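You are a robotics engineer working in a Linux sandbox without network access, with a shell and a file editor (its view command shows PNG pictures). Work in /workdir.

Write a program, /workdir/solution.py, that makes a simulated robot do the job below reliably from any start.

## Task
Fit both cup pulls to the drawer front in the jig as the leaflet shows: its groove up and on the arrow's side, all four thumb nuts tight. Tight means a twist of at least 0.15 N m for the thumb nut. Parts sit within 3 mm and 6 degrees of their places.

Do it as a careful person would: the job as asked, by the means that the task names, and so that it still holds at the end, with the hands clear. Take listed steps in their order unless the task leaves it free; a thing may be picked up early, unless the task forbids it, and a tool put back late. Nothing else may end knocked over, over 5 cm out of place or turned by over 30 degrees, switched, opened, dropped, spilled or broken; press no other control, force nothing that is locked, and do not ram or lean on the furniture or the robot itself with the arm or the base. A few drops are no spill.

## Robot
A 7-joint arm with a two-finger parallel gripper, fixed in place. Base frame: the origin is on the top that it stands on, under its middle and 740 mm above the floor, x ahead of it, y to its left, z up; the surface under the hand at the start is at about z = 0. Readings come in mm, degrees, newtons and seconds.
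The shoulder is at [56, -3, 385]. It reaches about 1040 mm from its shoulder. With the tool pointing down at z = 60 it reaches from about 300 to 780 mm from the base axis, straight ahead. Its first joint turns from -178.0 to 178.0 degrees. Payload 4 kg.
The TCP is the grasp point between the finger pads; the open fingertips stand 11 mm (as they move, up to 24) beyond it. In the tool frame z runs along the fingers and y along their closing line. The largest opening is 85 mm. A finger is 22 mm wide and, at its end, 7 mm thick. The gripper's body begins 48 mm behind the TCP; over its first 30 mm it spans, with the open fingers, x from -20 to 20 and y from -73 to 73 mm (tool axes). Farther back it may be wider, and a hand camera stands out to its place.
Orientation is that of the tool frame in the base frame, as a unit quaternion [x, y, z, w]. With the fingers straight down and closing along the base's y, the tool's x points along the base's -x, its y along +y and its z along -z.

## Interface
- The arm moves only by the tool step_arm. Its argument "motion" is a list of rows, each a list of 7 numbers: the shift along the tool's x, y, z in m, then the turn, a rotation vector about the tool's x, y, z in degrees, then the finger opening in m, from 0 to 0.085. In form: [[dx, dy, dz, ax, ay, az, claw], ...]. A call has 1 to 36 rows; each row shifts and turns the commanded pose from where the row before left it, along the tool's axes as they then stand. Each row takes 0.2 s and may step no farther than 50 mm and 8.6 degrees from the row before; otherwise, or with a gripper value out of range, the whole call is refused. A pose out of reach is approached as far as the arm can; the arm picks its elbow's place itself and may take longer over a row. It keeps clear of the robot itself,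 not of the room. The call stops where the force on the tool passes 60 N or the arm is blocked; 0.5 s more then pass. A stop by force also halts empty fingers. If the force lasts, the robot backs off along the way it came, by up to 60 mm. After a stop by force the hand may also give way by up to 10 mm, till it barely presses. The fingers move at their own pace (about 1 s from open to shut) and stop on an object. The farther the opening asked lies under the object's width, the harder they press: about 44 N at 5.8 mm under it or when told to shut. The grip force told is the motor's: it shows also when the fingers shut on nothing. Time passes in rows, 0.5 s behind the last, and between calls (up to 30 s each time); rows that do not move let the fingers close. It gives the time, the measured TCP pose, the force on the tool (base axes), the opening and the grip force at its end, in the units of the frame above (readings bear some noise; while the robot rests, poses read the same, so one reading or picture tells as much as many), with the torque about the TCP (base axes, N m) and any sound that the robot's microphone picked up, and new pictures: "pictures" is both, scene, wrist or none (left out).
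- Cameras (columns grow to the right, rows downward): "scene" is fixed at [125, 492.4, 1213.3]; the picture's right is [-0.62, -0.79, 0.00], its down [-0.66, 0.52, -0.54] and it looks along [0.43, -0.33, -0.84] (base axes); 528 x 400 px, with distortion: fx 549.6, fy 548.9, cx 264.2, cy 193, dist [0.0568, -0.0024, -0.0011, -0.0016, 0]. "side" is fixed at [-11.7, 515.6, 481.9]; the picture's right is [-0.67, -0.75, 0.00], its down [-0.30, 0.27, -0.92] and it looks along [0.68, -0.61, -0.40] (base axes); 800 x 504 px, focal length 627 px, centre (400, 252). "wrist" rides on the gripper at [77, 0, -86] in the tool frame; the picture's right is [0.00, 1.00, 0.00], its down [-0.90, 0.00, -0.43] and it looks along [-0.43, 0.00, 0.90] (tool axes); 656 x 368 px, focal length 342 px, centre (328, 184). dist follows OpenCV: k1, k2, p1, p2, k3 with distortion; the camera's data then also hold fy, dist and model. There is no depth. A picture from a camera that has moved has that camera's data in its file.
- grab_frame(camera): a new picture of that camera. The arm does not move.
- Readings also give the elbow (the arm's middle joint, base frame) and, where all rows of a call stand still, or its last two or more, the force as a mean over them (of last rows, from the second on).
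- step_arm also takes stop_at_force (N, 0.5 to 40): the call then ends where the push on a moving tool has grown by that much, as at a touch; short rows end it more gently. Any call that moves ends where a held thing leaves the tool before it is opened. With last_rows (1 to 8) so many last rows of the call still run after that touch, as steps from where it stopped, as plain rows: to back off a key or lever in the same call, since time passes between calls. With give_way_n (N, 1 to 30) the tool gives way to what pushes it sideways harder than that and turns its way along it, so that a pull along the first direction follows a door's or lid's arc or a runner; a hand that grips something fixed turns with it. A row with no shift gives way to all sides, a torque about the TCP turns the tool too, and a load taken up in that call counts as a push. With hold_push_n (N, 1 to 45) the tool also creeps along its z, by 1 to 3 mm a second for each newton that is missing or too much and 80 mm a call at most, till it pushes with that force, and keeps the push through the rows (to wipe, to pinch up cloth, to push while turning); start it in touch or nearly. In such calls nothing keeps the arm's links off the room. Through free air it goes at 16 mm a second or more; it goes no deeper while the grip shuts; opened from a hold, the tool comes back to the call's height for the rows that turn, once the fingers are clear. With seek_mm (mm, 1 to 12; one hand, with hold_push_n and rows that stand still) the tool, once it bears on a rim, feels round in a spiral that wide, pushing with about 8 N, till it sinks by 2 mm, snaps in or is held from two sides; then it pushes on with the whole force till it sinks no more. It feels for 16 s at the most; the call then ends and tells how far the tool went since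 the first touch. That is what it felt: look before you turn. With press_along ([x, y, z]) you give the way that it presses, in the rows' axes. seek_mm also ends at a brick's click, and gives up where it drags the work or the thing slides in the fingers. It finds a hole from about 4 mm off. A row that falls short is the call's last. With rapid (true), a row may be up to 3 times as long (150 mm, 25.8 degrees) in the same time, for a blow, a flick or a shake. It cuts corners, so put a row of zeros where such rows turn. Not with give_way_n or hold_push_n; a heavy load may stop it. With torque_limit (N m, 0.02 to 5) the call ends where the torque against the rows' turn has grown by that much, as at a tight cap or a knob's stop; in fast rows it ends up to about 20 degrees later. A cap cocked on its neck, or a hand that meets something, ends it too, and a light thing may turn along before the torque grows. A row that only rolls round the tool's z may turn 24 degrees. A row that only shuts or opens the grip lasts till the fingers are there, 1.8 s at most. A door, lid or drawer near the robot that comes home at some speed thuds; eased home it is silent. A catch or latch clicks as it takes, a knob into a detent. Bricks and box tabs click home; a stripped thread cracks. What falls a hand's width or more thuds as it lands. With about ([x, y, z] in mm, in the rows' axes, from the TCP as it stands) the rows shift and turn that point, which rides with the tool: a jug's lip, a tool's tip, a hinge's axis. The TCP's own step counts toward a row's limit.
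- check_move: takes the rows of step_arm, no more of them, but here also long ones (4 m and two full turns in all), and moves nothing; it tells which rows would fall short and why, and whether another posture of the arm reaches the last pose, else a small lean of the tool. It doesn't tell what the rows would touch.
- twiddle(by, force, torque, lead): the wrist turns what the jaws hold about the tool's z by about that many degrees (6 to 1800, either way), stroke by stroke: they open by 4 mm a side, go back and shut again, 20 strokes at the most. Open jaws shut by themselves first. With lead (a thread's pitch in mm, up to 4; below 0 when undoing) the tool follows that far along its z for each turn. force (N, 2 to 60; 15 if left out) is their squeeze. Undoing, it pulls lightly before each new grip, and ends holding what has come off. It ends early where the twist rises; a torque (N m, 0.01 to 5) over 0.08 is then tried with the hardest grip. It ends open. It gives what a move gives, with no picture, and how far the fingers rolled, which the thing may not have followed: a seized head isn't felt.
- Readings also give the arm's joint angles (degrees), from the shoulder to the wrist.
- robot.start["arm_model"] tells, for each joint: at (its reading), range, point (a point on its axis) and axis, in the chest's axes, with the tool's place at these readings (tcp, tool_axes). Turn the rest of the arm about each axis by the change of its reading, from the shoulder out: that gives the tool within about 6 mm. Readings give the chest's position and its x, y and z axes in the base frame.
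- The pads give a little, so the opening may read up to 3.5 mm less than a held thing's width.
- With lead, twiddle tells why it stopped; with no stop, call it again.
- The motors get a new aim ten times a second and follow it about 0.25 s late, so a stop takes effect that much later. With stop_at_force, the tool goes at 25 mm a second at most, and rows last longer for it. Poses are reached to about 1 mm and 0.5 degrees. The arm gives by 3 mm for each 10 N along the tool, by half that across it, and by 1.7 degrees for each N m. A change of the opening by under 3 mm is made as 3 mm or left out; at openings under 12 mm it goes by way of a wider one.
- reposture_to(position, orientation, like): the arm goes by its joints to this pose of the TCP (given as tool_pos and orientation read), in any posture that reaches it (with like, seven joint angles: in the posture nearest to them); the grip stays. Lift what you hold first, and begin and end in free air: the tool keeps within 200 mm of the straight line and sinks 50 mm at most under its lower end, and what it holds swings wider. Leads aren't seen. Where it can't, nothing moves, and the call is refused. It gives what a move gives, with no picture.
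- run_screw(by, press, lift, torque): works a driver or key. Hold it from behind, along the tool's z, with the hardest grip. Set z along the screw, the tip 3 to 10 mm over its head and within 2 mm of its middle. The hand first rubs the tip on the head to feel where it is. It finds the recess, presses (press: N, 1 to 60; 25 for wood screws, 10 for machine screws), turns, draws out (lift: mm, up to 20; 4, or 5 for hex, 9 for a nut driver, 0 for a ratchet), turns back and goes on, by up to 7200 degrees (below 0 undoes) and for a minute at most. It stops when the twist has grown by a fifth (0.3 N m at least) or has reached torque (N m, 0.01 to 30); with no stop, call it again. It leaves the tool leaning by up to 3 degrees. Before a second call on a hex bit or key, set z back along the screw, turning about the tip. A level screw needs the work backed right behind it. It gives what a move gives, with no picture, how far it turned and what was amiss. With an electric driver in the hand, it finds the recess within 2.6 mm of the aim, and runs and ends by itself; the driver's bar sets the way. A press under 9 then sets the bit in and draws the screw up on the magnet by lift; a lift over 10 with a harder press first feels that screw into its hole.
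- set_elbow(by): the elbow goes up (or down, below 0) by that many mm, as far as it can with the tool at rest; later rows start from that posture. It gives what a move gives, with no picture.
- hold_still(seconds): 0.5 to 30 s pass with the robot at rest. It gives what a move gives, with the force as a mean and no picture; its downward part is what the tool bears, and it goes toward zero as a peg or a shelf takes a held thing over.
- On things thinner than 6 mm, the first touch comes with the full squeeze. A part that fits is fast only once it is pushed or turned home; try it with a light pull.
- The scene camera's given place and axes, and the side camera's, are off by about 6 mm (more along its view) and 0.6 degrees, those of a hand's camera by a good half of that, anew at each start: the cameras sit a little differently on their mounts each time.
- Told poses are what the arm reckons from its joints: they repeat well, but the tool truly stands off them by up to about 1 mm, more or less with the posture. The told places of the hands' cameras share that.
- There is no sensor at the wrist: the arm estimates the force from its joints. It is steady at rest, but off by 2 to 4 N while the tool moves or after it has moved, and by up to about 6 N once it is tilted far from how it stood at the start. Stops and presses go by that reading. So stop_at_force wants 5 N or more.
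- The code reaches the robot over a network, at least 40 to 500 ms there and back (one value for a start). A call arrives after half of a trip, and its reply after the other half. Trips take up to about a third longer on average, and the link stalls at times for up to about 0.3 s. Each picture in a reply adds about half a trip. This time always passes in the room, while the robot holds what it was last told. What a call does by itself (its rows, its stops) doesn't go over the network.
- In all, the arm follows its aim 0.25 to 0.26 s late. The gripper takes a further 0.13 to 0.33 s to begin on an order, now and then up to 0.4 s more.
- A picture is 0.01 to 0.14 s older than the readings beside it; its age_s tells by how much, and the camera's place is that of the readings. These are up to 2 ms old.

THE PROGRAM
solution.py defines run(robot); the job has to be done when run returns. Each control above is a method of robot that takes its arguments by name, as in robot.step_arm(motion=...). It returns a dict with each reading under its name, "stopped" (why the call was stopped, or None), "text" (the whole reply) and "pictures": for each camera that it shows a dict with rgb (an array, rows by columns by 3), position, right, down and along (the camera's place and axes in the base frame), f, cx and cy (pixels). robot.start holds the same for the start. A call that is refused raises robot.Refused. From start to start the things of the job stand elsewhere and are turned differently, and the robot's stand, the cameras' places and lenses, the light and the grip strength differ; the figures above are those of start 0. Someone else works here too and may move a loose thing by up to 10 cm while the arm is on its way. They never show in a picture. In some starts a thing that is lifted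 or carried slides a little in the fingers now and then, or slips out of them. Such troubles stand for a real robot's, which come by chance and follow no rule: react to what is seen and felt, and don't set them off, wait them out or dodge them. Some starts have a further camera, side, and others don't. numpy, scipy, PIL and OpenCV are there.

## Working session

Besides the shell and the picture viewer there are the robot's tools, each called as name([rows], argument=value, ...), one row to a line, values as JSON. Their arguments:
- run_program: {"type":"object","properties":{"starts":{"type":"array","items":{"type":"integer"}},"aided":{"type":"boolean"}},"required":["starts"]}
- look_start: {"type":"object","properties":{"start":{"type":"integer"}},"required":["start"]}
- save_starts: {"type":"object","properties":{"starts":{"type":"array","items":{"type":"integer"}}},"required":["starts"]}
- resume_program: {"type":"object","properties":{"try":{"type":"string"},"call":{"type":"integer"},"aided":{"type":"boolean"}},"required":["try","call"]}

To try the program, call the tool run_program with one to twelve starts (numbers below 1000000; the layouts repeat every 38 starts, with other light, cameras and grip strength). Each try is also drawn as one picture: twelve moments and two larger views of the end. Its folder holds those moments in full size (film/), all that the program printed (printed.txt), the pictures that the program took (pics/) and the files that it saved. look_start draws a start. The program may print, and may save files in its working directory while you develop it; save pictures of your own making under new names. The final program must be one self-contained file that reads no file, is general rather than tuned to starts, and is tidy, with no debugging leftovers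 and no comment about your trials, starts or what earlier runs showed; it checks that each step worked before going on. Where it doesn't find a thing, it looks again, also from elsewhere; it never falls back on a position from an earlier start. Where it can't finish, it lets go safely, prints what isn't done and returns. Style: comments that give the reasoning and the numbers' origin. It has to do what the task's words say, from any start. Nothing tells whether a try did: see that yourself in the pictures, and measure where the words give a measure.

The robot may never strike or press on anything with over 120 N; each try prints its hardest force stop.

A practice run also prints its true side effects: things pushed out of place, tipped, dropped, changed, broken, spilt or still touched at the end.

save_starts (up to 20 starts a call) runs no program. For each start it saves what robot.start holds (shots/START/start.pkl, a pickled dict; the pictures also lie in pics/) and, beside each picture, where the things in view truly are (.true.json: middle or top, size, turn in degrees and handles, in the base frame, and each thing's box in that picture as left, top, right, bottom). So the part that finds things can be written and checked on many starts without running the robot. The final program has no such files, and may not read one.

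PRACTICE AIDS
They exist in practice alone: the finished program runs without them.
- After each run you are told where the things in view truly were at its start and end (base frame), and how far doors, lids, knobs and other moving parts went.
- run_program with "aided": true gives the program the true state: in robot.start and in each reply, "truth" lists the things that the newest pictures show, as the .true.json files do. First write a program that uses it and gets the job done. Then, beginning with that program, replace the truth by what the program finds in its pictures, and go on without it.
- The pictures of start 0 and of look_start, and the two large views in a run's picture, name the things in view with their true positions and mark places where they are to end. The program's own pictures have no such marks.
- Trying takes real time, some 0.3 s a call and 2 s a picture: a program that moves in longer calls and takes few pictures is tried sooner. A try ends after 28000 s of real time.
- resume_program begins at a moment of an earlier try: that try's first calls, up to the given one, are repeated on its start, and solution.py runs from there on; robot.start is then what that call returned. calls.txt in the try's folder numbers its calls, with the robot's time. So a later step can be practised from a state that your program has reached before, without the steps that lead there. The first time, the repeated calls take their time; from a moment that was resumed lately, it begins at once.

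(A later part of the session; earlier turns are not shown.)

run_program(starts=[0,1,3,4,6,8,11,14,19,31,38,69], aided=true)

```text
start 0: the program ran to its end; ended at 48 s after 18 calls; force stops 0; side effects: none; picture: runs/007_start0/film.png
truly, at the start (base frame, mm): drawer front middle [650.0, -143.0, 27.0], turned 180.0 degrees; copper cup pull middle [944.0, -77.0, 30.0], turned -102.0 degrees; copper cup pull middle [915.0, 25.0, 41.0], turned 180.0 degrees; thick washer middle [415.0, -110.0, 19.0], turned 180.0 degrees; thick washer middle [355.0, -110.0, 19.0], turned 180.0 degrees; thick washer middle [415.0, -55.0, 19.0], turned 180.0 degrees; thick washer middle [355.0, -55.0, 19.0], turned 180.0 degrees; thumb nut middle [415.0, 15.0, 16.0], turned 180.0 degrees; thumb nut middle [355.0, 15.0, 16.0], turned 180.0 degrees; thumb nut middle [415.0, 75.0, 16.0], turned 180.0 degrees; thumb nut middle [355.0, 75.0, 16.0], turned 180.0 degrees; drawer leaflet middle [680.0, -331.0, 133.0], turned 172.0 degrees
truly, at the end (base frame, mm): drawer front middle [650.0, -143.0, 27.0], turned 180.0 degrees; copper cup pull middle [944.0, -77.0, 30.0], turned -102.0 degrees; copper cup pull middle [915.0, 25.0, 41.0], turned 180.0 degrees; thick washer middle [415.0, -110.0, 19.0], turned 180.0 degrees; thick washer middle [355.0, -110.0, 19.0], turned 180.0 degrees; thick washer middle [415.0, -55.0, 19.0], turned 180.0 degrees; thick washer middle [355.0, -55.0, 19.0], turned 180.0 degrees; thumb nut middle [415.0, 15.0, 16.0], turned 180.0 degrees; thumb nut middle [355.0, 15.0, 16.0], turned 180.0 degrees; thumb nut middle [415.0, 75.0, 16.0], turned 180.0 degrees; thumb nut middle [355.0, 75.0, 16.0], turned 180.0 degrees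; pull jig middle [650.0, -40.0, 32.0], turned -180.0 degrees; drawer project board middle [650.0, -20.0, 19.0], turned -180.0 degrees; drawer leaflet middle [680.0, -331.0, 133.0], turned 172.0 degrees
, 0.0] T [-0.31, -0.39, 0.04] w 85.2 0.0 q [-3.8, 47.6, 0.8, 72.9, -0.9, 59.8, 4.7] 
c1 t 15.4 p [649.9 -39.7 150.1] err [-0.1  0.3  0.1] [-0.24 -0.08  0.16] F [-0.8, 2.4, 1.4] T [-0.51, -0.13, 0.01] w 85.2 0.0 q [7.5, 53.7, 22.7, 73.4, -21.5, 57.0, -71.4] 
c2 t 19.1 p [650.4 -40.3 150.2] err [ 0.4 -0.3  0.2] [-0.11 -0.11 -0.23] F [-1.3, 2.3, 0.0] T [-0.39, 0.01, -0.02] w 85.2 0.0 q [-3.8, 52.5, 0.4, 72.6, -0.2, 54.7, 4.0] 
c3 t 22.8 p [649.7 -40.3 150.8] err [-0.3 -0.3  0.8] [0.   0.   0.08] F [0.2, 1.9, -0.3] T [-0.33, 0.0, 0.11] w 85.2 0.1 q [-14.8, 54.8, -21.8, 71.9, 21.3, 57.1, 79.9] 
 t 26.1 p [650.3 -39.4 149.6] err [ 0.3  0.6 -0.4] [ 0.23  0.23 -0.11] F [-0.1, 2.5, -0.2] T [-0.44, -0.06, -0.05] w 85.2 0.1 q [-3.9, 52.8, 0.3, 72.1, -0.5, 55.4, 4.3] 
near t 28.8 p [574.6 -40.8 123.5] err [-0.4 -0.8 -1.5] [-0.03 -0.17  0.11] F [-1.8, -1.7, -0.8] T [0.15, -0.42, 0.28] w 85.2 0.0 q [-11.8, 44.4, -6.3, 127.4, 1.2, -26.5, 7.4] 
far t 30.8 p [725.1 -39.6 126.2] err [0.1 0.4 1.2] [-0.03 -0.02  0.11] F [-1.7, -1.9, -1.5] T [0.05, -0.49, 0.22] w 85.2 0.0 q [-7.6, 51.3, -4.4, 97.8, -0.6, -3.9, 6.6] 
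pulls t 33.0 p [889.9 -29.9 189.9] err [-0.1  0.1 -0.1] [-0.03 -0.02  0.11] F [-1.5, -0.2, -2.5] T [-0.04, -0.49, 0.04] w 85.2 0.1 q [-3.2, 62.0, -1.1, 54.4, -1.6, 28.6, 4.3] 
pullL t 34.9 p [900.5  24.5 114.3] err [ 0.5 -0.5 -0.7] [-0.15 -0.17 -0.29] F [-1.5, -0.8, -0.2] T [-0.04, -0.26, 0.17] w 85.2 0.0 q [3.2, 69.6, 3.0, 51.7, -1.8, 23.7, -1.9] 
pullR t 36.8 p [899.9 -91.  115.4] err [-0.1 -1.   0.4] [ 0.25 -0.02 -0.04] F [-0.7, -0.7, -1.8] T [-0.08, -0.24, -0.04] w 85.2 0.0 q [-10.0, 70.7, -5.5, 49.4, -1.3, 25.5, 10.6] 
front t 39.5 p [ 640.4 -119.4  220.9] err [0.4 0.6 0.9] [-0.11 -0.06 -0.01] F [-0.7, 1.8, -0.6] T [-0.28, -0.01, 0.16] w 85.2 0.2 q [-16.7, 39.3, -5.3, 88.3, 0.2, 37.8, 12.9] 
small t 42.2 p [379.4 -20.8 191.7] err [-0.6 -0.8  1.7] [-0.1  -0.06 -0.13] F [0.2, -2.3, 0.3] T [0.23, 0.09, 0.01] w 85.2 0.1 q [-8.0, 18.1, -3.5, 141.3, -0.5, 5.7, 5.2] 
washer t 44.1 p [414.6 -54.7  69.6] err [-0.4  0.3 -0.4] [0.   0.34 0.23] F [-0.6, 1.1, -1.0] T [-0.06, -0.2, 0.04] w 85.2 0.1 q [-9.3, 44.3, -0.5, 123.4, 1.8, 12.8, 7.3] 
nut t 45.8 p [414.5  15.6  69.7] err [-0.5  0.6 -0.3] [0.23 0.11 0.11] F [-0.8, 1.2, 0.5] T [-0.37, -0.32, -0.07] w 85.2 0.0 q [2.5, 44.0, 0.4, 124.4, -2.2, 11.6, 0.1] 
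w30 t 47.5 p [450.6  60.   70.1] err [0.6 0.  0.1] [-0.34 -0.23  0.  ] F [0.0, 0.6, 0.7] T [0.02, 0.05, -0.13] w 30.4 0.1 q [10.4, 45.5, 2.2, 117.1, -4.2, 17.4, -4.7]

start 1: the program ran to its end; ended at 50 s after 18 calls; force stops 0; side effects: none; picture: runs/007_start1/film.png
truly, at the start (base frame, mm): drawer front middle [650.0, -93.0, 27.0], turned -180.0 degrees; copper cup pull middle [915.0, -40.0, 41.0], turned -180.0 degrees; copper cup pull middle [915.0, 75.0, 41.0], turned -180.0 degrees; thick washer middle [415.0, -60.0, 19.0], turned -180.0 degrees; thick washer middle [355.0, -60.0, 19.0], turned -180.0 degrees; thick washer middle [415.0, -5.0, 19.0], turned -180.0 degrees; thick washer middle [355.0, -5.0, 19.0], turned -180.0 degrees; thumb nut middle [415.0, 65.0, 16.0], turned 180.0 degrees; thumb nut middle [355.0, 65.0, 16.0], turned 180.0 degrees; thumb nut middle [398.0, 141.0, 16.0], turned -94.0 degrees; thumb nut middle [355.0, 125.0, 16.0], turned 180.0 degrees; drawer leaflet middle [688.0, -314.0, 133.0], turned 178.0 degrees
truly, at the end (base frame, mm): drawer front middle [650.0, -93.0, 27.0], turned -180.0 degrees; copper cup pull middle [915.0, -40.0, 41.0], turned -180.0 degrees; copper cup pull middle [915.0, 75.0, 41.0], turned -180.0 degrees; thick washer middle [415.0, -60.0, 19.0], turned -180.0 degrees; thick washer middle [355.0, -60.0, 19.0], turned -180.0 degrees; thick washer middle [415.0, -5.0, 19.0], turned -180.0 degrees; thick washer middle [355.0, -5.0, 19.0], turned -180.0 degrees; thumb nut middle [415.0, 65.0, 16.0], turned 180.0 degrees; thumb nut middle [355.0, 65.0, 16.0], turned 180.0 degrees; thumb nut middle [398.0, 141.0, 16.0], turned -94.0 degrees; thumb nut middle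 [355.0, 125.0, 16.0], turned 180.0 degrees; pull jig middle [650.0, 10.0, 32.0], turned -180.0 degrees; drawer project board middle [650.0, 30.0, 19.0], turned -180.0 degrees
[-0.34 -0.11  0.34] F [0.7, -1.6, 0.9] T [0.16, 0.15, -0.18] w 85.3 0.0 q [1.1, 47.3, 0.0, 73.5, 0.4, 59.1, -1.0] 
c1 t 16.2 p [650.8  10.2 150.7] err [0.8 0.2 0.7] [ 0.16 -0.    0.16] F [-0.1, -1.4, 0.8] T [0.18, 0.07, -0.03] w 85.3 0.0 q [11.7, 53.5, 21.6, 73.3, -20.9, 57.0, -76.6] 
c2 t 20.1 p [649.4  10.2 149.5] err [-0.6  0.2 -0.5] [ 0.34 -0.   -0.23] F [1.1, -1.5, 2.6] T [0.3, 0.2, -0.06] w 85.3 0.0 q [0.3, 52.4, -0.7, 73.1, 0.2, 54.4, -1.0] 
c3 t 23.9 p [649.9   9.4 149. ] err [-0.1 -0.6 -1. ] [-0.16 -0.16  0.16] F [0.5, -1.8, 0.9] T [0.21, 0.09, -0.07] w 85.3 0.0 q [-10.2, 54.9, -22.4, 72.5, 22.2, 56.6, 74.4] 
 t 27.3 p [650.2  10.2 150.2] err [0.2 0.2 0.2] [0.34 0.23 0.  ] F [-1.6, -2.1, 0.7] T [0.32, -0.14, -0.08] w 85.3 0.2 q [0.5, 52.6, -0.5, 72.6, 0.1, 55.0, -0.8] 
near t 30.1 p [575.    9.5 125.7] err [ 0.  -0.5  0.7] [-0.25 -0.28  0.04] F [1.7, -3.1, 1.8] T [0.21, 0.42, 0.08] w 85.3 0.1 q [3.5, 43.6, 2.6, 128.0, 0.7, -26.8, -2.8] 
far t 32.3 p [725.2  10.4 124. ] err [ 0.2  0.4 -1. ] [-0.    0.09  0.  ] F [-0.9, -2.3, 2.2] T [0.25, 0.23, 0.11] w 85.3 0.0 q [1.8, 51.2, 1.2, 98.2, 1.7, -4.2, -3.1] 
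pulls t 34.5 p [890.2  19.5 189.7] err [ 0.2 -0.5 -0.3] [-0.    0.09  0.  ] F [1.4, -1.7, 2.4] T [0.11, 0.26, -0.09] w 85.3 0.0 q [1.8, 62.0, 0.5, 54.3, 1.2, 28.9, -2.6] 
pullL t 36.6 p [899.5  74.9 114.5] err [-0.5 -0.1 -0.5] [-0.    0.09  0.  ] F [0.1, -0.9, 0.5] T [0.05, 0.18, 0.16] w 85.3 0.0 q [7.9, 70.1, 4.2, 50.4, 1.0, 24.9, -8.5] 
pullR t 38.6 p [900.  -40.2 115.8] err [ 0.  -0.2  0.8] [-0.    0.09  0.  ] F [0.4, -1.6, 2.0] T [0.13, 0.29, 0.08] w 85.3 0.1 q [-4.9, 69.8, -3.5, 51.2, 1.5, 24.2, 3.5] 
front t 41.4 p [640.  -69.2 219.2] err [ 0.   0.8 -0.8] [-0.24 -0.06  0.08] F [-0.8, -0.6, 1.5] T [-0.06, 0.0, -0.02] w 85.3 0.0 q [-10.9, 38.3, -4.8, 90.8, 2.0, 36.0, 6.2] 
small t 44.2 p [380.1  29.6 189.3] err [ 0.1 -0.4 -0.7] [ 0.13 -0.06 -0.1 ] F [-0.4, -2.6, 0.2] T [0.39, -0.03, 0.03] w 85.3 0.1 q [9.9, 18.5, 4.0, 141.5, 3.1, 5.2, -9.3] 
washer t 46.3 p [415.1  -4.3  70. ] err [0.1 0.7 0. ] [-0.11 -0.11  0.11] F [1.2, -1.5, 2.5] T [0.16, 0.09, 0.07] w 85.3 0.0 q [-1.7, 44.0, -1.2, 124.5, 4.8, 11.4, -3.8] 
nut t 48.1 p [415.   64.3  69.7] err [ 0.  -0.7 -0.3] [-0.11 -0.11  0.11] F [0.8, -2.7, 2.5] T [0.32, 0.11, -0.05] w 85.3 0.2 q [10.2, 44.2, 0.0, 123.5, 0.7, 12.2, -10.8] 
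w30 t 50.0 p [450.5 110.4  70.5] err [0.5 0.4 0.5] [ 0.23  0.23 -0.23] F [1.1, -1.2, 2.7] T [0.08, 0.18, -0.08] w 29.9 0.1 q [15.6, 46.0, 0.3, 114.7, -1.3, 19.4, -14.4]

start 3: the program ran to its end; ended at 50 s after 18 calls; force stops 0; side effects: none; picture: runs/007_start3/film.png
truly, at the start (base frame, mm): drawer front middle [600.0, -43.0, 27.0], turned -180.0 degrees; copper cup pull middle [865.0, 10.0, 41.0], turned -180.0 degrees; copper cup pull middle [865.0, 125.0, 41.0], turned -180.0 degrees; thick washer middle [365.0, -10.0, 19.0], turned -180.0 degrees; thick washer middle [305.0, -10.0, 19.0], turned -180.0 degrees; thick washer middle [365.0, 45.0, 19.0], turned -180.0 degrees; thick washer middle [305.0, 45.0, 19.0], turned -180.0 degrees; thumb nut middle [365.0, 115.0, 16.0], turned 180.0 degrees; thumb nut middle [305.0, 115.0, 16.0], turned 180.0 degrees; thumb nut middle [365.0, 175.0, 16.0], turned 180.0 degrees; thumb nut middle [305.0, 175.0, 16.0], turned 180.0 degrees
truly, at the end (base frame, mm): drawer front middle [600.0, -43.0, 27.0], turned -180.0 degrees; copper cup pull middle [865.0, 10.0, 41.0], turned -180.0 degrees; copper cup pull middle [865.0, 125.0, 41.0], turned -180.0 degrees; thick washer middle [365.0, -10.0, 19.0], turned -180.0 degrees; thick washer middle [305.0, -10.0, 19.0], turned -180.0 degrees; thick washer middle [365.0, 45.0, 19.0], turned -180.0 degrees; thick washer middle [305.0, 45.0, 19.0], turned -180.0 degrees; thumb nut middle [365.0, 115.0, 16.0], turned 180.0 degrees; thumb nut middle [305.0, 115.0, 16.0], turned 180.0 degrees; thumb nut middle [365.0, 175.0, 16.0], turned 180.0 degrees; thumb nut middle [305.0, 175.0, 16.0], turned 180.0 degrees; pull jig middle [600.0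, 60.0, 32.0], turned -180.0 degrees; drawer project board middle [600.0, 80.0, 19.0], turned -180.0 degrees; drawer leaflet middle [518.0, -259.0, 133.0], turned -162.0 degrees
.2] T [0.0, -0.13, 0.08] w 85.2 0.1 q [6.7, 41.9, 0.5, 85.1, 0.0, 52.6, -6.1] 
c1 t 15.1 p [599.3  60.3 150.6] err [-0.7  0.3  0.6] [ 0.24 -0.08 -0.08] F [-1.3, 0.2, 0.0] T [0.06, -0.2, 0.08] w 85.2 0.0 q [19.3, 48.5, 23.1, 85.5, -22.6, 50.5, -78.9] 
c2 t 18.7 p [600.6  59.9 150.9] err [ 0.6 -0.1  0.9] [ 0.23  0.23 -0.23] F [-1.0, -0.1, 0.3] T [0.13, -0.03, -0.03] w 85.2 0.1 q [5.9, 47.5, -0.3, 84.2, 0.1, 48.5, -6.3] 
c3 t 22.3 p [600.5  60.3 149.8] err [ 0.5  0.3 -0.2] [-0.32 -0.32  0.32] F [-0.6, -0.4, -0.3] T [0.16, 0.04, 0.01] w 85.2 0.0 q [-6.7, 50.1, -23.3, 84.2, 23.6, 50.4, 66.1] 
 t 25.5 p [600.3  60.3 149.6] err [ 0.3  0.3 -0.4] [ 0.23 -0.    0.  ] F [-1.1, -1.5, 0.3] T [0.22, 0.04, -0.04] w 85.2 0.1 q [6.0, 47.5, -0.2, 84.6, -0.1, 48.0, -6.1] 
near t 28.0 p [524.9  59.9 125.3] err [-0.1 -0.1  0.3] [ 0.03  0.09 -0.11] F [0.9, 1.5, 1.5] T [-0.06, 0.49, -0.05] w 85.2 0.1 q [18.9, 42.9, 9.9, 136.0, -2.0, -32.5, -11.8] 
far t 30.0 p [675.6  59.9 124.7] err [ 0.6 -0.1 -0.3] [ 0.03  0.2  -0.11] F [0.0, 0.5, 1.1] T [-0.1, 0.26, 0.04] w 85.2 0.1 q [12.8, 48.2, 7.7, 107.8, 1.6, -10.2, -11.3] 
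pulls t 32.0 p [839.1  70.1 190.1] err [-0.9  0.1  0.1] [ 0.03  0.2  -0.11] F [0.7, 1.9, 1.3] T [-0.13, 0.46, -0.19] w 85.2 0.0 q [8.5, 55.6, 4.1, 68.9, 2.3, 21.0, -9.3] 
pullL t 33.8 p [850.4 125.2 114.7] err [ 0.4  0.2 -0.3] [ 0.01 -0.38  0.36] F [0.0, 0.7, 1.3] T [-0.07, 0.3, -0.02] w 85.2 0.0 q [15.1, 64.5, 8.2, 64.9, 1.3, 16.1, -14.7] 
pullR t 35.5 p [850.1   9.7 116.1] err [ 0.1 -0.3  1.1] [ 0.07  0.09 -0.22] F [-0.5, 1.5, 1.6] T [-0.28, 0.31, 0.11] w 85.2 0.0 q [0.6, 63.1, -0.5, 67.8, 3.7, 14.2, -4.2] 
front t 38.1 p [589.9 -19.9 219.3] err [-0.1  0.1 -0.7] [-0.36  0.05  0.07] F [0.7, -0.7, 0.5] T [0.12, 0.26, 0.17] w 85.2 0.0 q [-6.0, 32.8, -5.3, 101.9, 5.4, 30.4, -2.2] 
small t 43.9 p [331.6  80.9 191.3] err [1.6 0.9 1.3] [0.11 0.07 0.01] F [1.4, -0.1, 0.3] T [-0.11, 0.47, 0.2] w 85.2 0.1 q [-30.9, 49.6, -86.1, 145.2, 83.2, 60.8, -114.2] 
washer t 45.7 p [363.8  44.6  68.7] err [-1.2 -0.4 -1.3] [-0.23 -0.23 -0.34] F [-0.9, 0.0, 0.0] T [-0.01, 0.12, 0.06] w 85.2 0.0 q [-34.2, 70.7, -66.7, 132.0, 90.5, 60.3, -94.2] 
nut t 47.3 p [364.4 114.8  70.4] err [-0.6 -0.2  0.4] [0.23 0.23 0.23] F [-0.7, -0.1, 0.4] T [0.08, 0.07, 0.15] w 85.2 0.1 q [-22.5, 71.9, -68.3, 128.3, 88.0, 61.9, -101.6] 
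w30 t 49.3 p [400.2 159.9  70.4] err [ 0.2 -0.1  0.4] [-0.11  0.11  0.23] F [-0.8, -0.2, -0.5] T [0.02, -0.03, 0.1] w 30.4 0.0 q [-16.2, 73.0, -68.9, 118.9, 84.2, 63.8, -98.0]

start 4: the program ran to its end; ended at 52 s after 18 calls; force stops 0; side effects: none; picture: runs/007_start4/film.png
truly, at the start (base frame, mm): drawer front middle [600.0, -193.0, 27.0], turned -180.0 degrees; copper cup pull middle [865.0, -140.0, 41.0], turned -180.0 degrees; copper cup pull middle [865.0, -25.0, 41.0], turned -180.0 degrees; thick washer middle [365.0, -160.0, 19.0], turned -180.0 degrees; thick washer middle [305.0, -160.0, 19.0], turned -180.0 degrees; thick washer middle [365.0, -105.0, 19.0], turned -180.0 degrees; thick washer middle [305.0, -105.0, 19.0], turned -180.0 degrees; thumb nut middle [365.0, -35.0, 16.0], turned 180.0 degrees; thumb nut middle [305.0, -35.0, 16.0], turned 180.0 degrees; thumb nut middle [365.0, 25.0, 16.0], turned 180.0 degrees; thumb nut middle [305.0, 25.0, 16.0], turned 180.0 degrees; drawer leaflet middle [596.0, -410.0, 133.0], turned 162.0 degrees
truly, at the end (base frame, mm): drawer front middle [600.0, -193.0, 27.0], turned -180.0 degrees; copper cup pull middle [865.0, -140.0, 41.0], turned -180.0 degrees; copper cup pull middle [865.0, -25.0, 41.0], turned -180.0 degrees; thick washer middle [365.0, -160.0, 19.0], turned -180.0 degrees; thick washer middle [305.0, -160.0, 19.0], turned -180.0 degrees; thick washer middle [365.0, -105.0, 19.0], turned -180.0 degrees; thick washer middle [305.0, -105.0, 19.0], turned -180.0 degrees; thumb nut middle [365.0, -35.0, 16.0], turned 180.0 degrees; thumb nut middle [305.0, -35.0, 16.0], turned 180.0 degrees; thumb nut middle [365.0, 25.0, 16.0], turned 180.0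 degrees; thumb nut middle [305.0, 25.0, 16.0], turned 180.0 degrees; pull jig middle [600.0, -90.0, 32.0], turned -180.0 degrees; drawer project board middle [600.0, -70.0, 19.0], turned -180.0 degrees
2] T [-0.05, 0.2, 0.15] w 85.2 0.1 q [-9.0, 42.2, 1.4, 84.0, -0.9, 53.7, 10.3] 
c1 t 15.8 p [599.6 -89.8 150. ] err [-0.4  0.2  0. ] [0.   0.16 0.16] F [0.3, -0.2, -1.0] T [-0.03, -0.06, 0.12] w 85.2 0.0 q [3.8, 49.2, 23.7, 84.2, -22.9, 51.5, -62.9] 
c2 t 19.5 p [599.5 -89.3 150.2] err [-0.5  0.7  0.2] [-0.34 -0.11 -0.23] F [0.6, -0.2, -1.2] T [0.1, 0.14, 0.02] w 85.2 0.0 q [-9.0, 47.6, 0.6, 84.0, -0.1, 48.3, 9.2] 
c3 t 23.3 p [600.7 -90.2 149.9] err [ 0.7 -0.2 -0.1] [ 0.32 -0.    0.16] F [1.5, -1.4, 0.1] T [0.22, 0.31, 0.01] w 85.2 0.0 q [-22.6, 50.6, -23.2, 82.7, 22.6, 51.3, 83.0] 
 t 26.7 p [599.9 -90.2 150.9] err [-0.1 -0.2  0.9] [0.   0.23 0.11] F [0.3, -1.2, 0.0] T [0.32, 0.02, 0.17] w 85.2 0.0 q [-9.5, 47.8, 0.3, 83.4, -0.2, 49.0, 9.8] 
near t 29.4 p [524.8 -89.8 123.8] err [-0.2  0.2 -1.2] [-0.14 -0.17  0.07] F [0.9, -1.7, 1.1] T [0.27, 0.47, 0.25] w 85.2 0.1 q [-28.4, 44.7, -14.5, 134.2, 3.4, -31.2, 17.6] 
far t 31.5 p [675.2 -90.3 125.4] err [ 0.2 -0.3  0.4] [-0.14 -0.17  0.07] F [0.5, -1.1, 1.1] T [-0.03, 0.24, 0.05] w 85.2 0.0 q [-19.4, 49.3, -11.3, 106.5, -1.3, -9.6, 16.1] 
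pulls t 33.8 p [840.2 -80.7 189.6] err [ 0.2 -0.7 -0.4] [-0.    0.09  0.  ] F [0.7, -0.2, 1.4] T [0.1, 0.3, 0.09] w 85.2 0.1 q [-9.8, 56.1, -4.3, 68.2, -3.8, 21.2, 11.7] 
pullL t 35.8 p [849.5 -24.7 115. ] err [-0.5  0.3  0. ] [-0.03 -0.02  0.11] F [-0.2, 0.2, 0.6] T [-0.07, 0.16, 0.19] w 85.2 0.0 q [-2.6, 63.2, -0.4, 67.8, -4.6, 14.1, 6.7] 
pullR t 37.8 p [ 849.6 -139.5  114.8] err [-0.4  0.5 -0.2] [ 0.21 -0.02 -0.29] F [0.2, -1.1, -0.4] T [0.18, 0.02, 0.22] w 85.2 0.0 q [-16.9, 65.4, -9.0, 63.2, -2.0, 17.6, 17.0] 
front t 40.7 p [ 590.1 -170.3  220. ] err [ 0.1 -0.3  0. ] [-0.08 -0.06 -0.24] F [1.6, -0.3, -0.9] T [-0.02, 0.21, 0.06] w 85.2 0.0 q [-26.3, 36.1, -8.5, 95.6, -0.1, 34.4, 20.0] 
small t 45.4 p [340.  -76.  192.7] err [10.  -6.   2.7] [0.42 0.3  0.29] F [1.0, -0.4, -0.6] T [0.21, 0.25, 0.08] w 85.2 0.0 q [-41.6, 17.9, -24.4, 144.7, 22.1, 5.5, -2.3] 
washer t 47.4 p [ 364.7 -104.8   69.7] err [-0.3  0.2 -0.3] [-0.23 -0.23  0.  ] F [0.5, 0.4, -0.3] T [0.11, 0.09, 0.01] w 85.2 0.0 q [-22.9, 43.4, -5.0, 130.7, 31.7, 6.7, -12.3] 
nut t 49.2 p [364.7 -35.3  70.2] err [-0.3 -0.3  0.2] [-0.34  0.23  0.  ] F [0.3, -0.4, 0.1] T [0.08, 0.07, -0.04] w 85.2 0.1 q [-8.3, 42.9, -2.4, 133.2, 26.0, 4.5, -19.4] 
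w30 t 51.5 p [400.6  10.3  70.3] err [0.6 0.3 0.3] [ 0.34  0.11 -0.23] F [0.8, -0.8, -0.3] T [0.1, 0.11, 0.09] w 29.5 0.1 q [-3.1, 43.8, -5.9, 126.9, 21.8, 10.2, -22.8]

start 6: the program ran to its end; ended at 48 s after 18 calls; force stops 0; side effects: none; picture: runs/007_start6/film.png
truly, at the start (base frame, mm): drawer front middle [600.0, -43.0, 27.0], turned -180.0 degrees; copper cup pull middle [865.0, 10.0, 41.0], turned -180.0 degrees; copper cup pull middle [865.0, 125.0, 41.0], turned -180.0 degrees; thick washer middle [365.0, -10.0, 19.0], turned -180.0 degrees; thick washer middle [305.0, -10.0, 19.0], turned -180.0 degrees; thick washer middle [365.0, 45.0, 19.0], turned -180.0 degrees; thick washer middle [305.0, 45.0, 19.0], turned -180.0 degrees; thumb nut middle [365.0, 115.0, 16.0], turned 180.0 degrees; thumb nut middle [305.0, 115.0, 16.0], turned 180.0 degrees; thumb nut middle [357.0, 167.0, 16.0], turned -13.0 degrees; thumb nut middle [305.0, 175.0, 16.0], turned 180.0 degrees; pull jig middle [600.0, 60.0, 32.0], turned -180.0 degrees; drawer project board middle [600.0, 80.0, 19.0], turned -180.0 degrees; drawer leaflet middle [662.0, -225.0, 133.0], turned -177.0 degrees
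truly, at the end (base frame, mm): drawer front middle [600.0, -43.0, 27.0], turned -180.0 degrees; copper cup pull middle [865.0, 10.0, 41.0], turned -180.0 degrees; copper cup pull middle [865.0, 125.0, 41.0], turned -180.0 degrees; thick washer middle [365.0, -10.0, 19.0], turned -180.0 degrees; thick washer middle [305.0, -10.0, 19.0], turned -180.0 degrees; thick washer middle [365.0, 45.0, 19.0], turned -180.0 degrees; thick washer middle [305.0, 45.0, 19.0], turned -180.0 degrees; thumb nut middle [365.0, 115.0, 16.0], turned 180.0 degrees; thumb nut middle [305.0, 115.0, 16.0], turned 180.0 degrees; thumb nut middle [357.0, 167.0, 16.0], turned -13.0 degrees; thumb nut middle [305.0, 175.0, 16.0], turned 180.0 degrees; pull jig middle [600.0, 60.0, 32.0], turned -180.0 degrees; drawer project board middle [600.0, 80.0, 19.0], turned -180.0 degrees
 T [0.17, 0.25, 0.07] w 85.2 0.1 q [6.0, 42.0, -0.4, 85.0, 0.4, 52.8, -6.7] 
c1 t 15.7 p [600.8  59.7 149.7] err [ 0.8 -0.3 -0.3] [-0.16  0.    0.  ] F [1.8, -1.4, 0.2] T [0.21, 0.2, -0.14] w 85.2 0.1 q [19.1, 48.7, 22.6, 85.1, -21.7, 50.6, -79.5] 
c2 t 19.2 p [599.5  60.  150.5] err [-0.5  0.   0.5] [-0.23 -0.11 -0.11] F [-0.1, -1.2, 0.8] T [0.14, -0.07, -0.06] w 85.2 0.2 q [5.9, 47.3, -0.8, 84.8, 1.1, 47.9, -7.2] 
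c3 t 22.7 p [599.1  60.2 149.8] err [-0.9  0.2 -0.2] [0.08 0.24 0.16] F [1.4, -0.8, -0.6] T [0.11, 0.12, -0.04] w 85.2 0.0 q [-7.4, 50.4, -24.3, 83.8, 23.8, 51.3, 66.0] 
 t 25.8 p [600.6  60.  150. ] err [0.6 0.  0. ] [ 0.23 -0.23  0.  ] F [2.0, -1.9, -0.6] T [0.21, 0.17, -0.11] w 85.2 0.0 q [5.6, 47.3, -0.8, 84.8, 0.6, 47.6, -6.6] 
near t 28.2 p [524.6  59.9 125.2] err [-0.4 -0.1  0.2] [-0.14  0.45  0.07] F [-0.1, -0.6, -0.6] T [0.05, -0.18, 0.22] w 85.2 0.1 q [19.1, 42.8, 10.2, 135.9, -1.4, -32.1, -12.1] 
far t 30.1 p [675.3  59.5 126.3] err [ 0.3 -0.5  1.3] [ 0.36 -0.17 -0.37] F [1.0, 0.6, 0.0] T [-0.14, -0.06, 0.14] w 85.2 0.1 q [12.7, 48.0, 7.6, 108.0, 2.1, -10.6, -12.0] 
pulls t 32.0 p [839.3  71.  189.7] err [-0.7  1.  -0.3] [-0.14 -0.17  0.07] F [0.3, 0.4, -0.7] T [-0.11, -0.24, 0.06] w 85.2 0.0 q [8.5, 55.6, 3.8, 69.2, 3.1, 20.5, -9.7] 
pullL t 33.6 p [849.7 124.9 115.1] err [-0.3 -0.1  0.1] [-0.14 -0.17  0.07] F [1.8, 0.0, -0.5] T [0.0, -0.03, 0.2] w 85.2 0.1 q [15.2, 64.5, 8.2, 64.7, 2.0, 16.8, -15.5] 
pullR t 35.3 p [850.2  10.2 115.3] err [0.2 0.2 0.3] [0.07 0.34 0.14] F [0.9, -1.0, 0.6] T [0.08, -0.07, 0.25] w 85.2 0.0 q [0.2, 63.3, -1.2, 67.4, 4.5, 14.6, -4.2] 
front t 37.8 p [590.  -19.8 219.4] err [ 0.   0.2 -0.6] [ 0.13 -0.06 -0.1 ] F [0.9, 0.0, -0.6] T [-0.02, 0.05, 0.02] w 85.2 0.1 q [-6.0, 32.8, -4.8, 102.0, 3.7, 30.4, -0.7] 
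small t 43.5 p [331.5  79.8 190.2] err [ 1.5 -0.2  0.2] [-0.2   0.3  -0.26] F [1.8, -0.3, -0.7] T [0.0, 0.15, -0.07] w 85.2 0.0 q [-30.8, 49.9, -85.9, 145.1, 83.1, 61.2, -114.4] 
washer t 45.2 p [364.1  45.1  69. ] err [-0.9  0.1 -1. ] [ 0.11 -0.23  0.57] F [-0.2, -0.4, -0.6] T [0.09, 0.02, -0.03] w 85.2 0.0 q [-34.6, 71.2, -67.3, 132.1, 90.7, 60.7, -93.4] 
nut t 46.7 p [364.7 114.9  70.1] err [-0.3 -0.1  0.1] [-0.11 -0.23 -0.46] F [1.4, -0.2, -0.7] T [0.03, 0.18, -0.18] w 85.2 0.0 q [-22.1, 71.9, -68.3, 128.6, 88.6, 62.2, -103.2] 
w30 t 48.1 p [400.3 159.8  70.3] err [ 0.3 -0.2  0.3] [0.   0.23 0.34] F [1.9, 0.4, 0.0] T [-0.07, 0.29, -0.07] w 29.6 0.0 q [-16.4, 73.2, -69.0, 118.8, 84.1, 63.9, -97.5]

start 8: the program ran to its end; ended at 44 s after 18 calls; force stops 0; side effects: none; picture: runs/007_start8/film.png
truly, at the start (base frame, mm): drawer front middle [650.0, -193.0, 27.0], turned -180.0 degrees; copper cup pull middle [915.0, -140.0, 41.0], turned -180.0 degrees; copper cup pull middle [915.0, -25.0, 41.0], turned -180.0 degrees; thick washer middle [415.0, -160.0, 19.0], turned -180.0 degrees; thick washer middle [355.0, -160.0, 19.0], turned -180.0 degrees; thick washer middle [415.0, -105.0, 19.0], turned -180.0 degrees; thick washer middle [355.0, -105.0, 19.0], turned -180.0 degrees; thumb nut middle [415.0, -35.0, 16.0], turned 180.0 degrees; thumb nut middle [355.0, -35.0, 16.0], turned 180.0 degrees; thumb nut middle [415.0, 25.0, 16.0], turned 180.0 degrees; thumb nut middle [355.0, 25.0, 16.0], turned 180.0 degrees; drawer leaflet middle [634.0, -380.0, 133.0], turned -171.0 degrees
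truly, at the end (base frame, mm): drawer front middle [650.0, -193.0, 27.0], turned -180.0 degrees; copper cup pull middle [915.0, -140.0, 41.0], turned -180.0 degrees; copper cup pull middle [915.0, -25.0, 41.0], turned -180.0 degrees; thick washer middle [415.0, -160.0, 19.0], turned -180.0 degrees; thick washer middle [355.0, -160.0, 19.0], turned -180.0 degrees; thick washer middle [415.0, -105.0, 19.0], turned -180.0 degrees; thick washer middle [355.0, -105.0, 19.0], turned -180.0 degrees; thumb nut middle [415.0, -35.0, 16.0], turned 180.0 degrees; thumb nut middle [355.0, -35.0, 16.0], turned 180.0 degrees; thumb nut middle [415.0, 25.0, 16.0], turned 180.0 degrees; thumb nut middle [355.0, 25.0, 16.0], turned 180.0 degrees; pull jig middle [650.0, -90.0, 32.0], turned -180.0 degrees; drawer project board middle [650.0, -70.0, 19.0], turned -180.0 degrees; drawer leaflet middle [634.0, -380.0, 133.0], turned -171.0 degrees
] T [0.17, -0.07, 0.01] w 85.1 0.1 q [-8.7, 48.2, 0.3, 71.4, 0.1, 60.5, 9.2] 
c1 t 15.2 p [650.3 -89.3 150. ] err [0.3 0.7 0. ] [ 0.    0.   -0.32] F [-0.1, -0.9, 1.0] T [0.15, -0.08, 0.03] w 85.1 0.1 q [2.0, 54.3, 21.9, 71.5, -20.9, 58.0, -67.7] 
c2 t 18.7 p [649.9 -90.5 150. ] err [-0.1 -0.5  0. ] [-0.11  0.    0.  ] F [0.6, -1.5, 1.2] T [0.23, 0.15, 0.06] w 85.1 0.1 q [-8.9, 53.2, -0.2, 71.1, 0.4, 55.6, 8.6] 
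c3 t 22.1 p [650.2 -90.4 150. ] err [ 0.2 -0.4  0. ] [-0.   -0.16  0.16] F [-0.8, -0.3, 0.1] T [0.14, -0.08, 0.05] w 85.1 0.0 q [-19.6, 55.6, -22.2, 70.6, 21.6, 57.7, 84.8] 
 t 25.2 p [650.3 -90.3 150. ] err [ 0.3 -0.3  0. ] [ 0.46 -0.23 -0.23] F [-0.4, -2.0, 1.0] T [0.41, -0.06, 0.03] w 85.1 0.1 q [-9.2, 53.2, -0.4, 71.1, -0.1, 55.6, 8.8] 
near t 27.6 p [574.1 -90.2 125.5] err [-0.9 -0.2  0.5] [-0.32  0.2   0.26] F [-1.1, 0.0, 2.8] T [0.0, 0.16, 0.05] w 85.1 0.0 q [-24.8, 45.0, -13.3, 125.2, 2.0, -22.8, 16.4] 
far t 29.4 p [725.8 -90.  124.8] err [ 0.8  0.  -0.2] [ 0.18 -0.02  0.18] F [-1.8, -0.4, 2.0] T [0.0, 0.01, 0.1] w 85.1 0.0 q [-17.0, 52.5, -10.0, 96.1, -1.2, -2.4, 14.8] 
pulls t 31.3 p [889.6 -80.3 189.7] err [-0.4 -0.3 -0.3] [-0.07  0.09 -0.14] F [-2.5, 0.3, 1.9] T [-0.03, 0.07, -0.01] w 85.1 0.1 q [-8.3, 62.7, -3.3, 52.8, -2.7, 29.9, 9.5] 
pullL t 32.9 p [900.5 -25.  114.5] err [ 0.5  0.  -0.5] [-0.07  0.09 -0.14] F [-0.3, -1.2, 2.8] T [0.11, 0.34, 0.11] w 85.1 0.0 q [-2.2, 69.7, 0.0, 51.4, -2.8, 24.0, 4.2] 
pullR t 34.7 p [ 899.7 -140.6  114.8] err [-0.3 -0.6 -0.2] [ 0.26 -0.17  0.32] F [-0.9, -0.6, 1.6] T [0.05, 0.12, 0.15] w 85.1 0.0 q [-15.0, 72.2, -8.1, 46.2, -2.4, 27.7, 16.8] 
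front t 37.1 p [ 640.5 -168.8  220.8] err [0.5 1.2 0.8] [-0.11  0.07 -0.01] F [0.1, 0.5, 0.9] T [0.05, 0.16, -0.07] w 85.1 0.1 q [-21.4, 40.8, -4.6, 85.2, -2.4, 40.0, 19.9] 
small t 39.6 p [380.3 -68.7 190.7] err [0.3 1.3 0.7] [-0.11  0.07 -0.01] F [-0.6, -0.2, 1.6] T [0.09, -0.02, -0.02] w 85.1 0.0 q [-23.8, 19.4, -9.6, 139.6, -5.0, 6.8, 20.0] 
washer t 41.2 p [ 415.  -104.8   69.8] err [ 0.   0.2 -0.2] [ 0.34 -0.   -0.11] F [-1.2, -1.3, 1.6] T [0.14, -0.14, 0.0] w 85.1 0.1 q [-16.6, 44.6, 0.3, 121.6, -2.0, 13.9, 18.7] 
nut t 42.7 p [414.6 -35.2  70.1] err [-0.4 -0.2  0.1] [ 0.    0.23 -0.11] F [-0.5, -1.2, 0.3] T [0.24, -0.17, 0.02] w 85.1 0.1 q [-4.6, 44.0, 1.8, 124.1, -5.6, 12.1, 11.3] 
w30 t 44.2 p [450.2  10.2  69.6] err [ 0.2  0.2 -0.4] [-0.23 -0.11 -0.23] F [-0.5, -3.0, 2.4] T [0.41, -0.06, 0.07] w 30.5 0.1 q [4.0, 45.4, 3.5, 118.0, -7.9, 16.8, 5.9]

start 11: the program ran to its end; ended at 52 s after 18 calls; force stops 0; side effects: none; picture: runs/007_start11/film.png
truly, at the start (base frame, mm): drawer front middle [650.0, -193.0, 27.0], turned -180.0 degrees; copper cup pull middle [915.0, -140.0, 41.0], turned -180.0 degrees; copper cup pull middle [915.0, -25.0, 41.0], turned -180.0 degrees; thick washer middle [415.0, -160.0, 19.0], turned -180.0 degrees; thick washer middle [355.0, -160.0, 19.0], turned -180.0 degrees; thick washer middle [415.0, -105.0, 19.0], turned -180.0 degrees; thick washer middle [355.0, -105.0, 19.0], turned -180.0 degrees; thumb nut middle [428.0, -44.0, 16.0], turned -107.0 degrees; thumb nut middle [355.0, -35.0, 16.0], turned 180.0 degrees; thumb nut middle [415.0, 25.0, 16.0], turned 180.0 degrees; thumb nut middle [367.0, 29.0, 16.0], turned -78.0 degrees; drawer leaflet middle [695.0, -416.0, 133.0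], turned -163.0 degrees
truly, at the end (base frame, mm): drawer front middle [650.0, -193.0, 27.0], turned -180.0 degrees; copper cup pull middle [915.0, -140.0, 41.0], turned -180.0 degrees; copper cup pull middle [915.0, -25.0, 41.0], turned -180.0 degrees; thick washer middle [415.0, -160.0, 19.0], turned -180.0 degrees; thick washer middle [355.0, -160.0, 19.0], turned -180.0 degrees; thick washer middle [415.0, -105.0, 19.0], turned -180.0 degrees; thick washer middle [355.0, -105.0, 19.0], turned -180.0 degrees; thumb nut middle [428.0, -44.0, 16.0], turned -107.0 degrees; thumb nut middle [355.0, -35.0, 16.0], turned 180.0 degrees; thumb nut middle [415.0, 25.0, 16.0], turned 180.0 degrees; thumb nut middle [367.0, 29.0, 16.0], turned -78.0 degrees; pull jig middle [650.0, -90.0, 32.0], turned -180.0 degrees; drawer project board middle [650.0, -70.0, 19.0], turned -180.0 degrees
13] w 85.3 0.0 q [-8.8, 48.4, 0.5, 71.1, -0.5, 60.8, 9.3] 
c1 t 16.6 p [650.8 -90.5 151.1] err [ 0.8 -0.5  1.1] [ 0.24 -0.08  0.16] F [-1.0, 0.7, -0.6] T [-0.2, -0.18, -0.12] w 85.3 0.0 q [1.9, 54.2, 21.9, 71.5, -21.1, 58.0, -66.9] 
c2 t 20.5 p [649.4 -89.4 149.6] err [-0.6  0.6 -0.4] [-0.34 -0.34  0.  ] F [-0.7, 0.3, -0.1] T [-0.2, -0.08, 0.02] w 85.3 0.1 q [-8.5, 53.0, 0.1, 71.7, 0.3, 55.0, 8.4] 
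c3 t 24.5 p [650.4 -90.1 149.4] err [ 0.4 -0.1 -0.6] [0.08 0.41 0.  ] F [-0.9, 0.5, 0.0] T [-0.25, -0.21, -0.16] w 85.3 0.1 q [-19.4, 56.0, -22.0, 69.7, 21.3, 58.7, 85.0] 
 t 28.0 p [650.7 -90.2 150.2] err [ 0.7 -0.2  0.2] [ 0.11 -0.23  0.11] F [-0.9, -0.2, 0.1] T [-0.22, -0.24, -0.15] w 85.3 0.1 q [-9.0, 53.2, -0.2, 71.2, 0.0, 55.3, 9.0] 
near t 30.8 p [574.9 -90.2 124.8] err [-0.1 -0.2 -0.2] [-0.29  0.09 -0.21] F [0.3, 0.4, -0.4] T [-0.23, -0.06, -0.14] w 85.3 0.0 q [-24.3, 45.1, -12.8, 125.2, 1.8, -23.3, 15.9] 
far t 33.1 p [725.5 -89.8 124.7] err [ 0.5  0.2 -0.3] [ 0.14  0.09 -0.07] F [-0.5, 1.3, -0.5] T [-0.48, -0.27, -0.14] w 85.3 0.2 q [-16.6, 52.4, -9.6, 96.1, -1.5, -2.3, 14.5] 
pulls t 35.4 p [889.2 -78.8 190.7] err [-0.8  1.2  0.7] [ 0.14  0.09 -0.07] F [0.3, 0.6, -0.5] T [-0.32, -0.14, -0.13] w 85.3 0.0 q [-8.3, 62.6, -3.4, 52.8, -2.9, 30.0, 9.7] 
pullL t 37.5 p [900.3 -25.5 114.1] err [ 0.3 -0.5 -0.9] [-0.14  0.09  0.07] F [0.6, 0.6, -1.0] T [-0.34, -0.02, -0.21] w 85.3 0.1 q [-2.4, 69.8, -0.1, 51.3, -2.9, 24.0, 4.8] 
pullR t 39.8 p [ 900.6 -140.3  115.1] err [ 0.6 -0.3  0.1] [-0.14 -0.28  0.07] F [-0.4, 1.0, -1.2] T [-0.34, -0.24, -0.21] w 85.3 0.2 q [-14.6, 72.1, -7.6, 46.3, -2.5, 27.4, 16.5] 
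front t 42.8 p [ 640.2 -170.   221.2] err [0.2 0.  1.2] [-0.14 -0.06  0.21] F [0.0, 0.2, 0.6] T [-0.19, -0.11, -0.08] w 85.3 0.0 q [-22.9, 40.8, -6.7, 85.3, -0.5, 39.6, 18.9] 
small t 45.7 p [380.3 -70.2 190.9] err [ 0.3 -0.2  0.9] [ 0.33 -0.06  0.16] F [0.7, 0.5, -0.2] T [-0.12, 0.06, -0.14] w 85.3 0.1 q [-26.4, 19.6, -11.7, 139.4, -3.3, 7.0, 19.2] 
washer t 47.8 p [ 413.6 -104.9   68.9] err [-1.4  0.1 -1.1] [ 0.    0.11 -0.23] F [-0.2, -1.3, 0.0] T [0.03, -0.05, 0.02] w 85.3 0.1 q [-16.7, 44.7, 0.1, 121.8, -0.2, 13.7, 16.7] 
nut t 49.8 p [415.6 -34.9  70.5] err [0.6 0.1 0.5] [ 0.    0.11 -0.23] F [-0.6, 0.0, 0.6] T [-0.15, -0.24, -0.06] w 85.3 0.0 q [-5.0, 44.0, 1.2, 124.0, -3.9, 12.1, 9.4] 
w30 t 51.7 p [450.1   9.8  69.8] err [ 0.1 -0.2 -0.2] [0.11 0.11 0.11] F [-1.0, 0.8, 0.6] T [-0.24, -0.32, 0.01] w 30.0 0.1 q [2.8, 45.4, 2.3, 117.8, -6.0, 17.0, 4.6]

start 14: the program ran to its end; ended at 43 s after 18 calls; force stops 0; side effects: none; picture: runs/007_start14/film.png
truly, at the start (base frame, mm): drawer front middle [600.0, -143.0, 27.0], turned -180.0 degrees; copper cup pull middle [865.0, -90.0, 41.0], turned -180.0 degrees; copper cup pull middle [865.0, 25.0, 41.0], turned -180.0 degrees; thick washer middle [365.0, -110.0, 19.0], turned -180.0 degrees; thick washer middle [305.0, -110.0, 19.0], turned -180.0 degrees; thick washer middle [365.0, -55.0, 19.0], turned -180.0 degrees; thick washer middle [305.0, -55.0, 19.0], turned -180.0 degrees; thumb nut middle [365.0, 15.0, 16.0], turned 180.0 degrees; thumb nut middle [305.0, 15.0, 16.0], turned 180.0 degrees; thumb nut middle [365.0, 75.0, 16.0], turned 180.0 degrees; thumb nut middle [305.0, 75.0, 16.0], turned 180.0 degrees; drawer leaflet middle [473.0, -364.0, 133.0], turned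 -162.0 degrees
truly, at the end (base frame, mm): drawer front middle [600.0, -143.0, 27.0], turned -180.0 degrees; copper cup pull middle [865.0, -90.0, 41.0], turned -180.0 degrees; copper cup pull middle [865.0, 25.0, 41.0], turned -180.0 degrees; thick washer middle [365.0, -110.0, 19.0], turned -180.0 degrees; thick washer middle [305.0, -110.0, 19.0], turned -180.0 degrees; thick washer middle [365.0, -55.0, 19.0], turned -180.0 degrees; thick washer middle [305.0, -55.0, 19.0], turned -180.0 degrees; thumb nut middle [365.0, 15.0, 16.0], turned 180.0 degrees; thumb nut middle [305.0, 15.0, 16.0], turned 180.0 degrees; thumb nut middle [365.0, 75.0, 16.0], turned 180.0 degrees; thumb nut middle [305.0, 75.0, 16.0], turned 180.0 degrees; pull jig middle [600.0, -40.0, 32.0], turned -180.0 degrees; drawer project board middle [600.0, -20.0, 19.0], turned -180.0 degrees; drawer leaflet middle [473.0, -364.0, 133.0], turned -162.0 degrees
 0.    0.34] F [0.4, -0.7, 1.7] T [0.15, 0.06, 0.0] w 85.2 0.0 q [-4.3, 41.8, 0.3, 85.3, 0.0, 52.9, 4.8] 
c1 t 14.8 p [599.7 -39.6 150.3] err [-0.3  0.4  0.3] [ 0.08  0.08 -0.32] F [0.9, -0.4, 1.7] T [0.11, 0.13, 0.09] w 85.2 0.0 q [8.8, 48.5, 23.1, 85.6, -22.5, 50.7, -68.6] 
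c2 t 18.3 p [600.4 -39.1 150.8] err [0.4 0.9 0.8] [ 0.23 -0.23  0.23] F [-0.3, 0.9, 0.3] T [-0.12, -0.1, -0.05] w 85.2 0.1 q [-4.7, 47.1, -0.6, 85.2, 0.4, 47.6, 4.3] 
c3 t 21.7 p [599.1 -40.3 149.2] err [-0.9 -0.3 -0.8] [-0.08 -0.08  0.  ] F [-0.4, -0.6, 1.7] T [0.15, 0.03, 0.03] w 85.2 0.2 q [-17.7, 50.0, -23.7, 84.5, 23.7, 50.5, 76.4] 
 t 24.7 p [600.4 -39.9 150.5] err [0.4 0.1 0.5] [ 0.34 -0.   -0.11] F [0.1, 0.3, 0.4] T [-0.08, -0.02, -0.06] w 85.2 0.0 q [-4.8, 47.2, -0.5, 84.8, 0.1, 48.0, 4.2] 
near t 27.1 p [525.3 -40.3 124.8] err [ 0.3 -0.3 -0.2] [-0.36  0.45  0.01] F [2.4, -1.1, 3.6] T [0.09, 0.54, 0.08] w 85.2 0.1 q [-12.1, 43.1, -5.6, 135.9, 2.3, -33.2, 7.1] 
far t 28.9 p [675.1 -39.9 126.1] err [0.1 0.1 1.1] [-0.11 -0.17 -0.03] F [2.4, 0.0, 2.0] T [-0.15, 0.56, -0.13] w 85.2 0.0 q [-8.7, 48.2, -4.9, 108.3, 0.6, -11.5, 6.1] 
pulls t 30.7 p [839.4 -29.4 190.3] err [-0.6  0.6  0.3] [-0.11 -0.28 -0.03] F [2.1, 0.1, 2.7] T [-0.19, 0.51, -0.15] w 85.2 0.1 q [-3.8, 55.2, -1.8, 70.3, -1.0, 19.3, 4.1] 
pullL t 32.3 p [849.8  25.3 115. ] err [-0.2  0.3  0. ] [ 0.11 -0.02  0.03] F [1.4, -0.7, 2.1] T [0.0, 0.4, 0.0] w 85.2 0.0 q [3.2, 63.1, 2.2, 67.8, -2.1, 14.1, -1.0] 
pullR t 33.9 p [850.4 -90.3 114.8] err [ 0.4 -0.3 -0.2] [ 0.18 -0.02  0.18] F [1.0, -0.7, 1.4] T [-0.04, 0.37, -0.04] w 85.2 0.1 q [-11.9, 64.4, -7.3, 65.6, 0.9, 15.7, 10.0] 
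front t 36.2 p [ 589.8 -120.1  221.1] err [-0.2 -0.1  1.1] [-0.    0.07  0.  ] F [2.8, 0.6, 1.5] T [0.05, 0.51, -0.07] w 85.2 0.1 q [-20.3, 34.4, -7.9, 98.6, 1.6, 32.8, 13.0] 
small t 38.4 p [353.4 -28.5 193.6] err [23.4 -8.5  3.6] [-0.11  0.07 -0.01] F [1.8, 0.1, 0.6] T [0.03, 0.28, 0.02] w 85.2 0.0 q [-13.3, 15.9, -6.6, 145.2, 0.5, 4.2, 6.6] 
washer t 40.0 p [365.6 -54.7  69.5] err [ 0.6  0.3 -0.5] [ 0.23  0.34 -0.11] F [-0.1, 0.8, 1.4] T [-0.12, 0.04, 0.05] w 85.2 0.1 q [-11.1, 43.1, -0.6, 132.4, 2.8, 4.9, 7.7] 
nut t 41.3 p [364.8  15.5  70. ] err [-0.2  0.5  0. ] [-0.23  0.11 -0.11] F [0.9, -1.4, 0.1] T [0.37, -0.06, 0.12] w 85.2 0.0 q [3.2, 42.8, 0.6, 133.6, -3.2, 3.6, 0.3] 
w30 t 42.7 p [399.7  60.1  70. ] err [-0.3  0.1  0. ] [-0.11 -0.34  0.34] F [0.3, -0.7, 1.6] T [0.13, 0.01, 0.09] w 30.0 0.0 q [11.1, 43.6, 1.6, 126.7, -6.0, 9.5, -3.6]

start 19: the program ran to its end; ended at 48 s after 18 calls; force stops 0; side effects: none; picture: runs/007_start19/film.png
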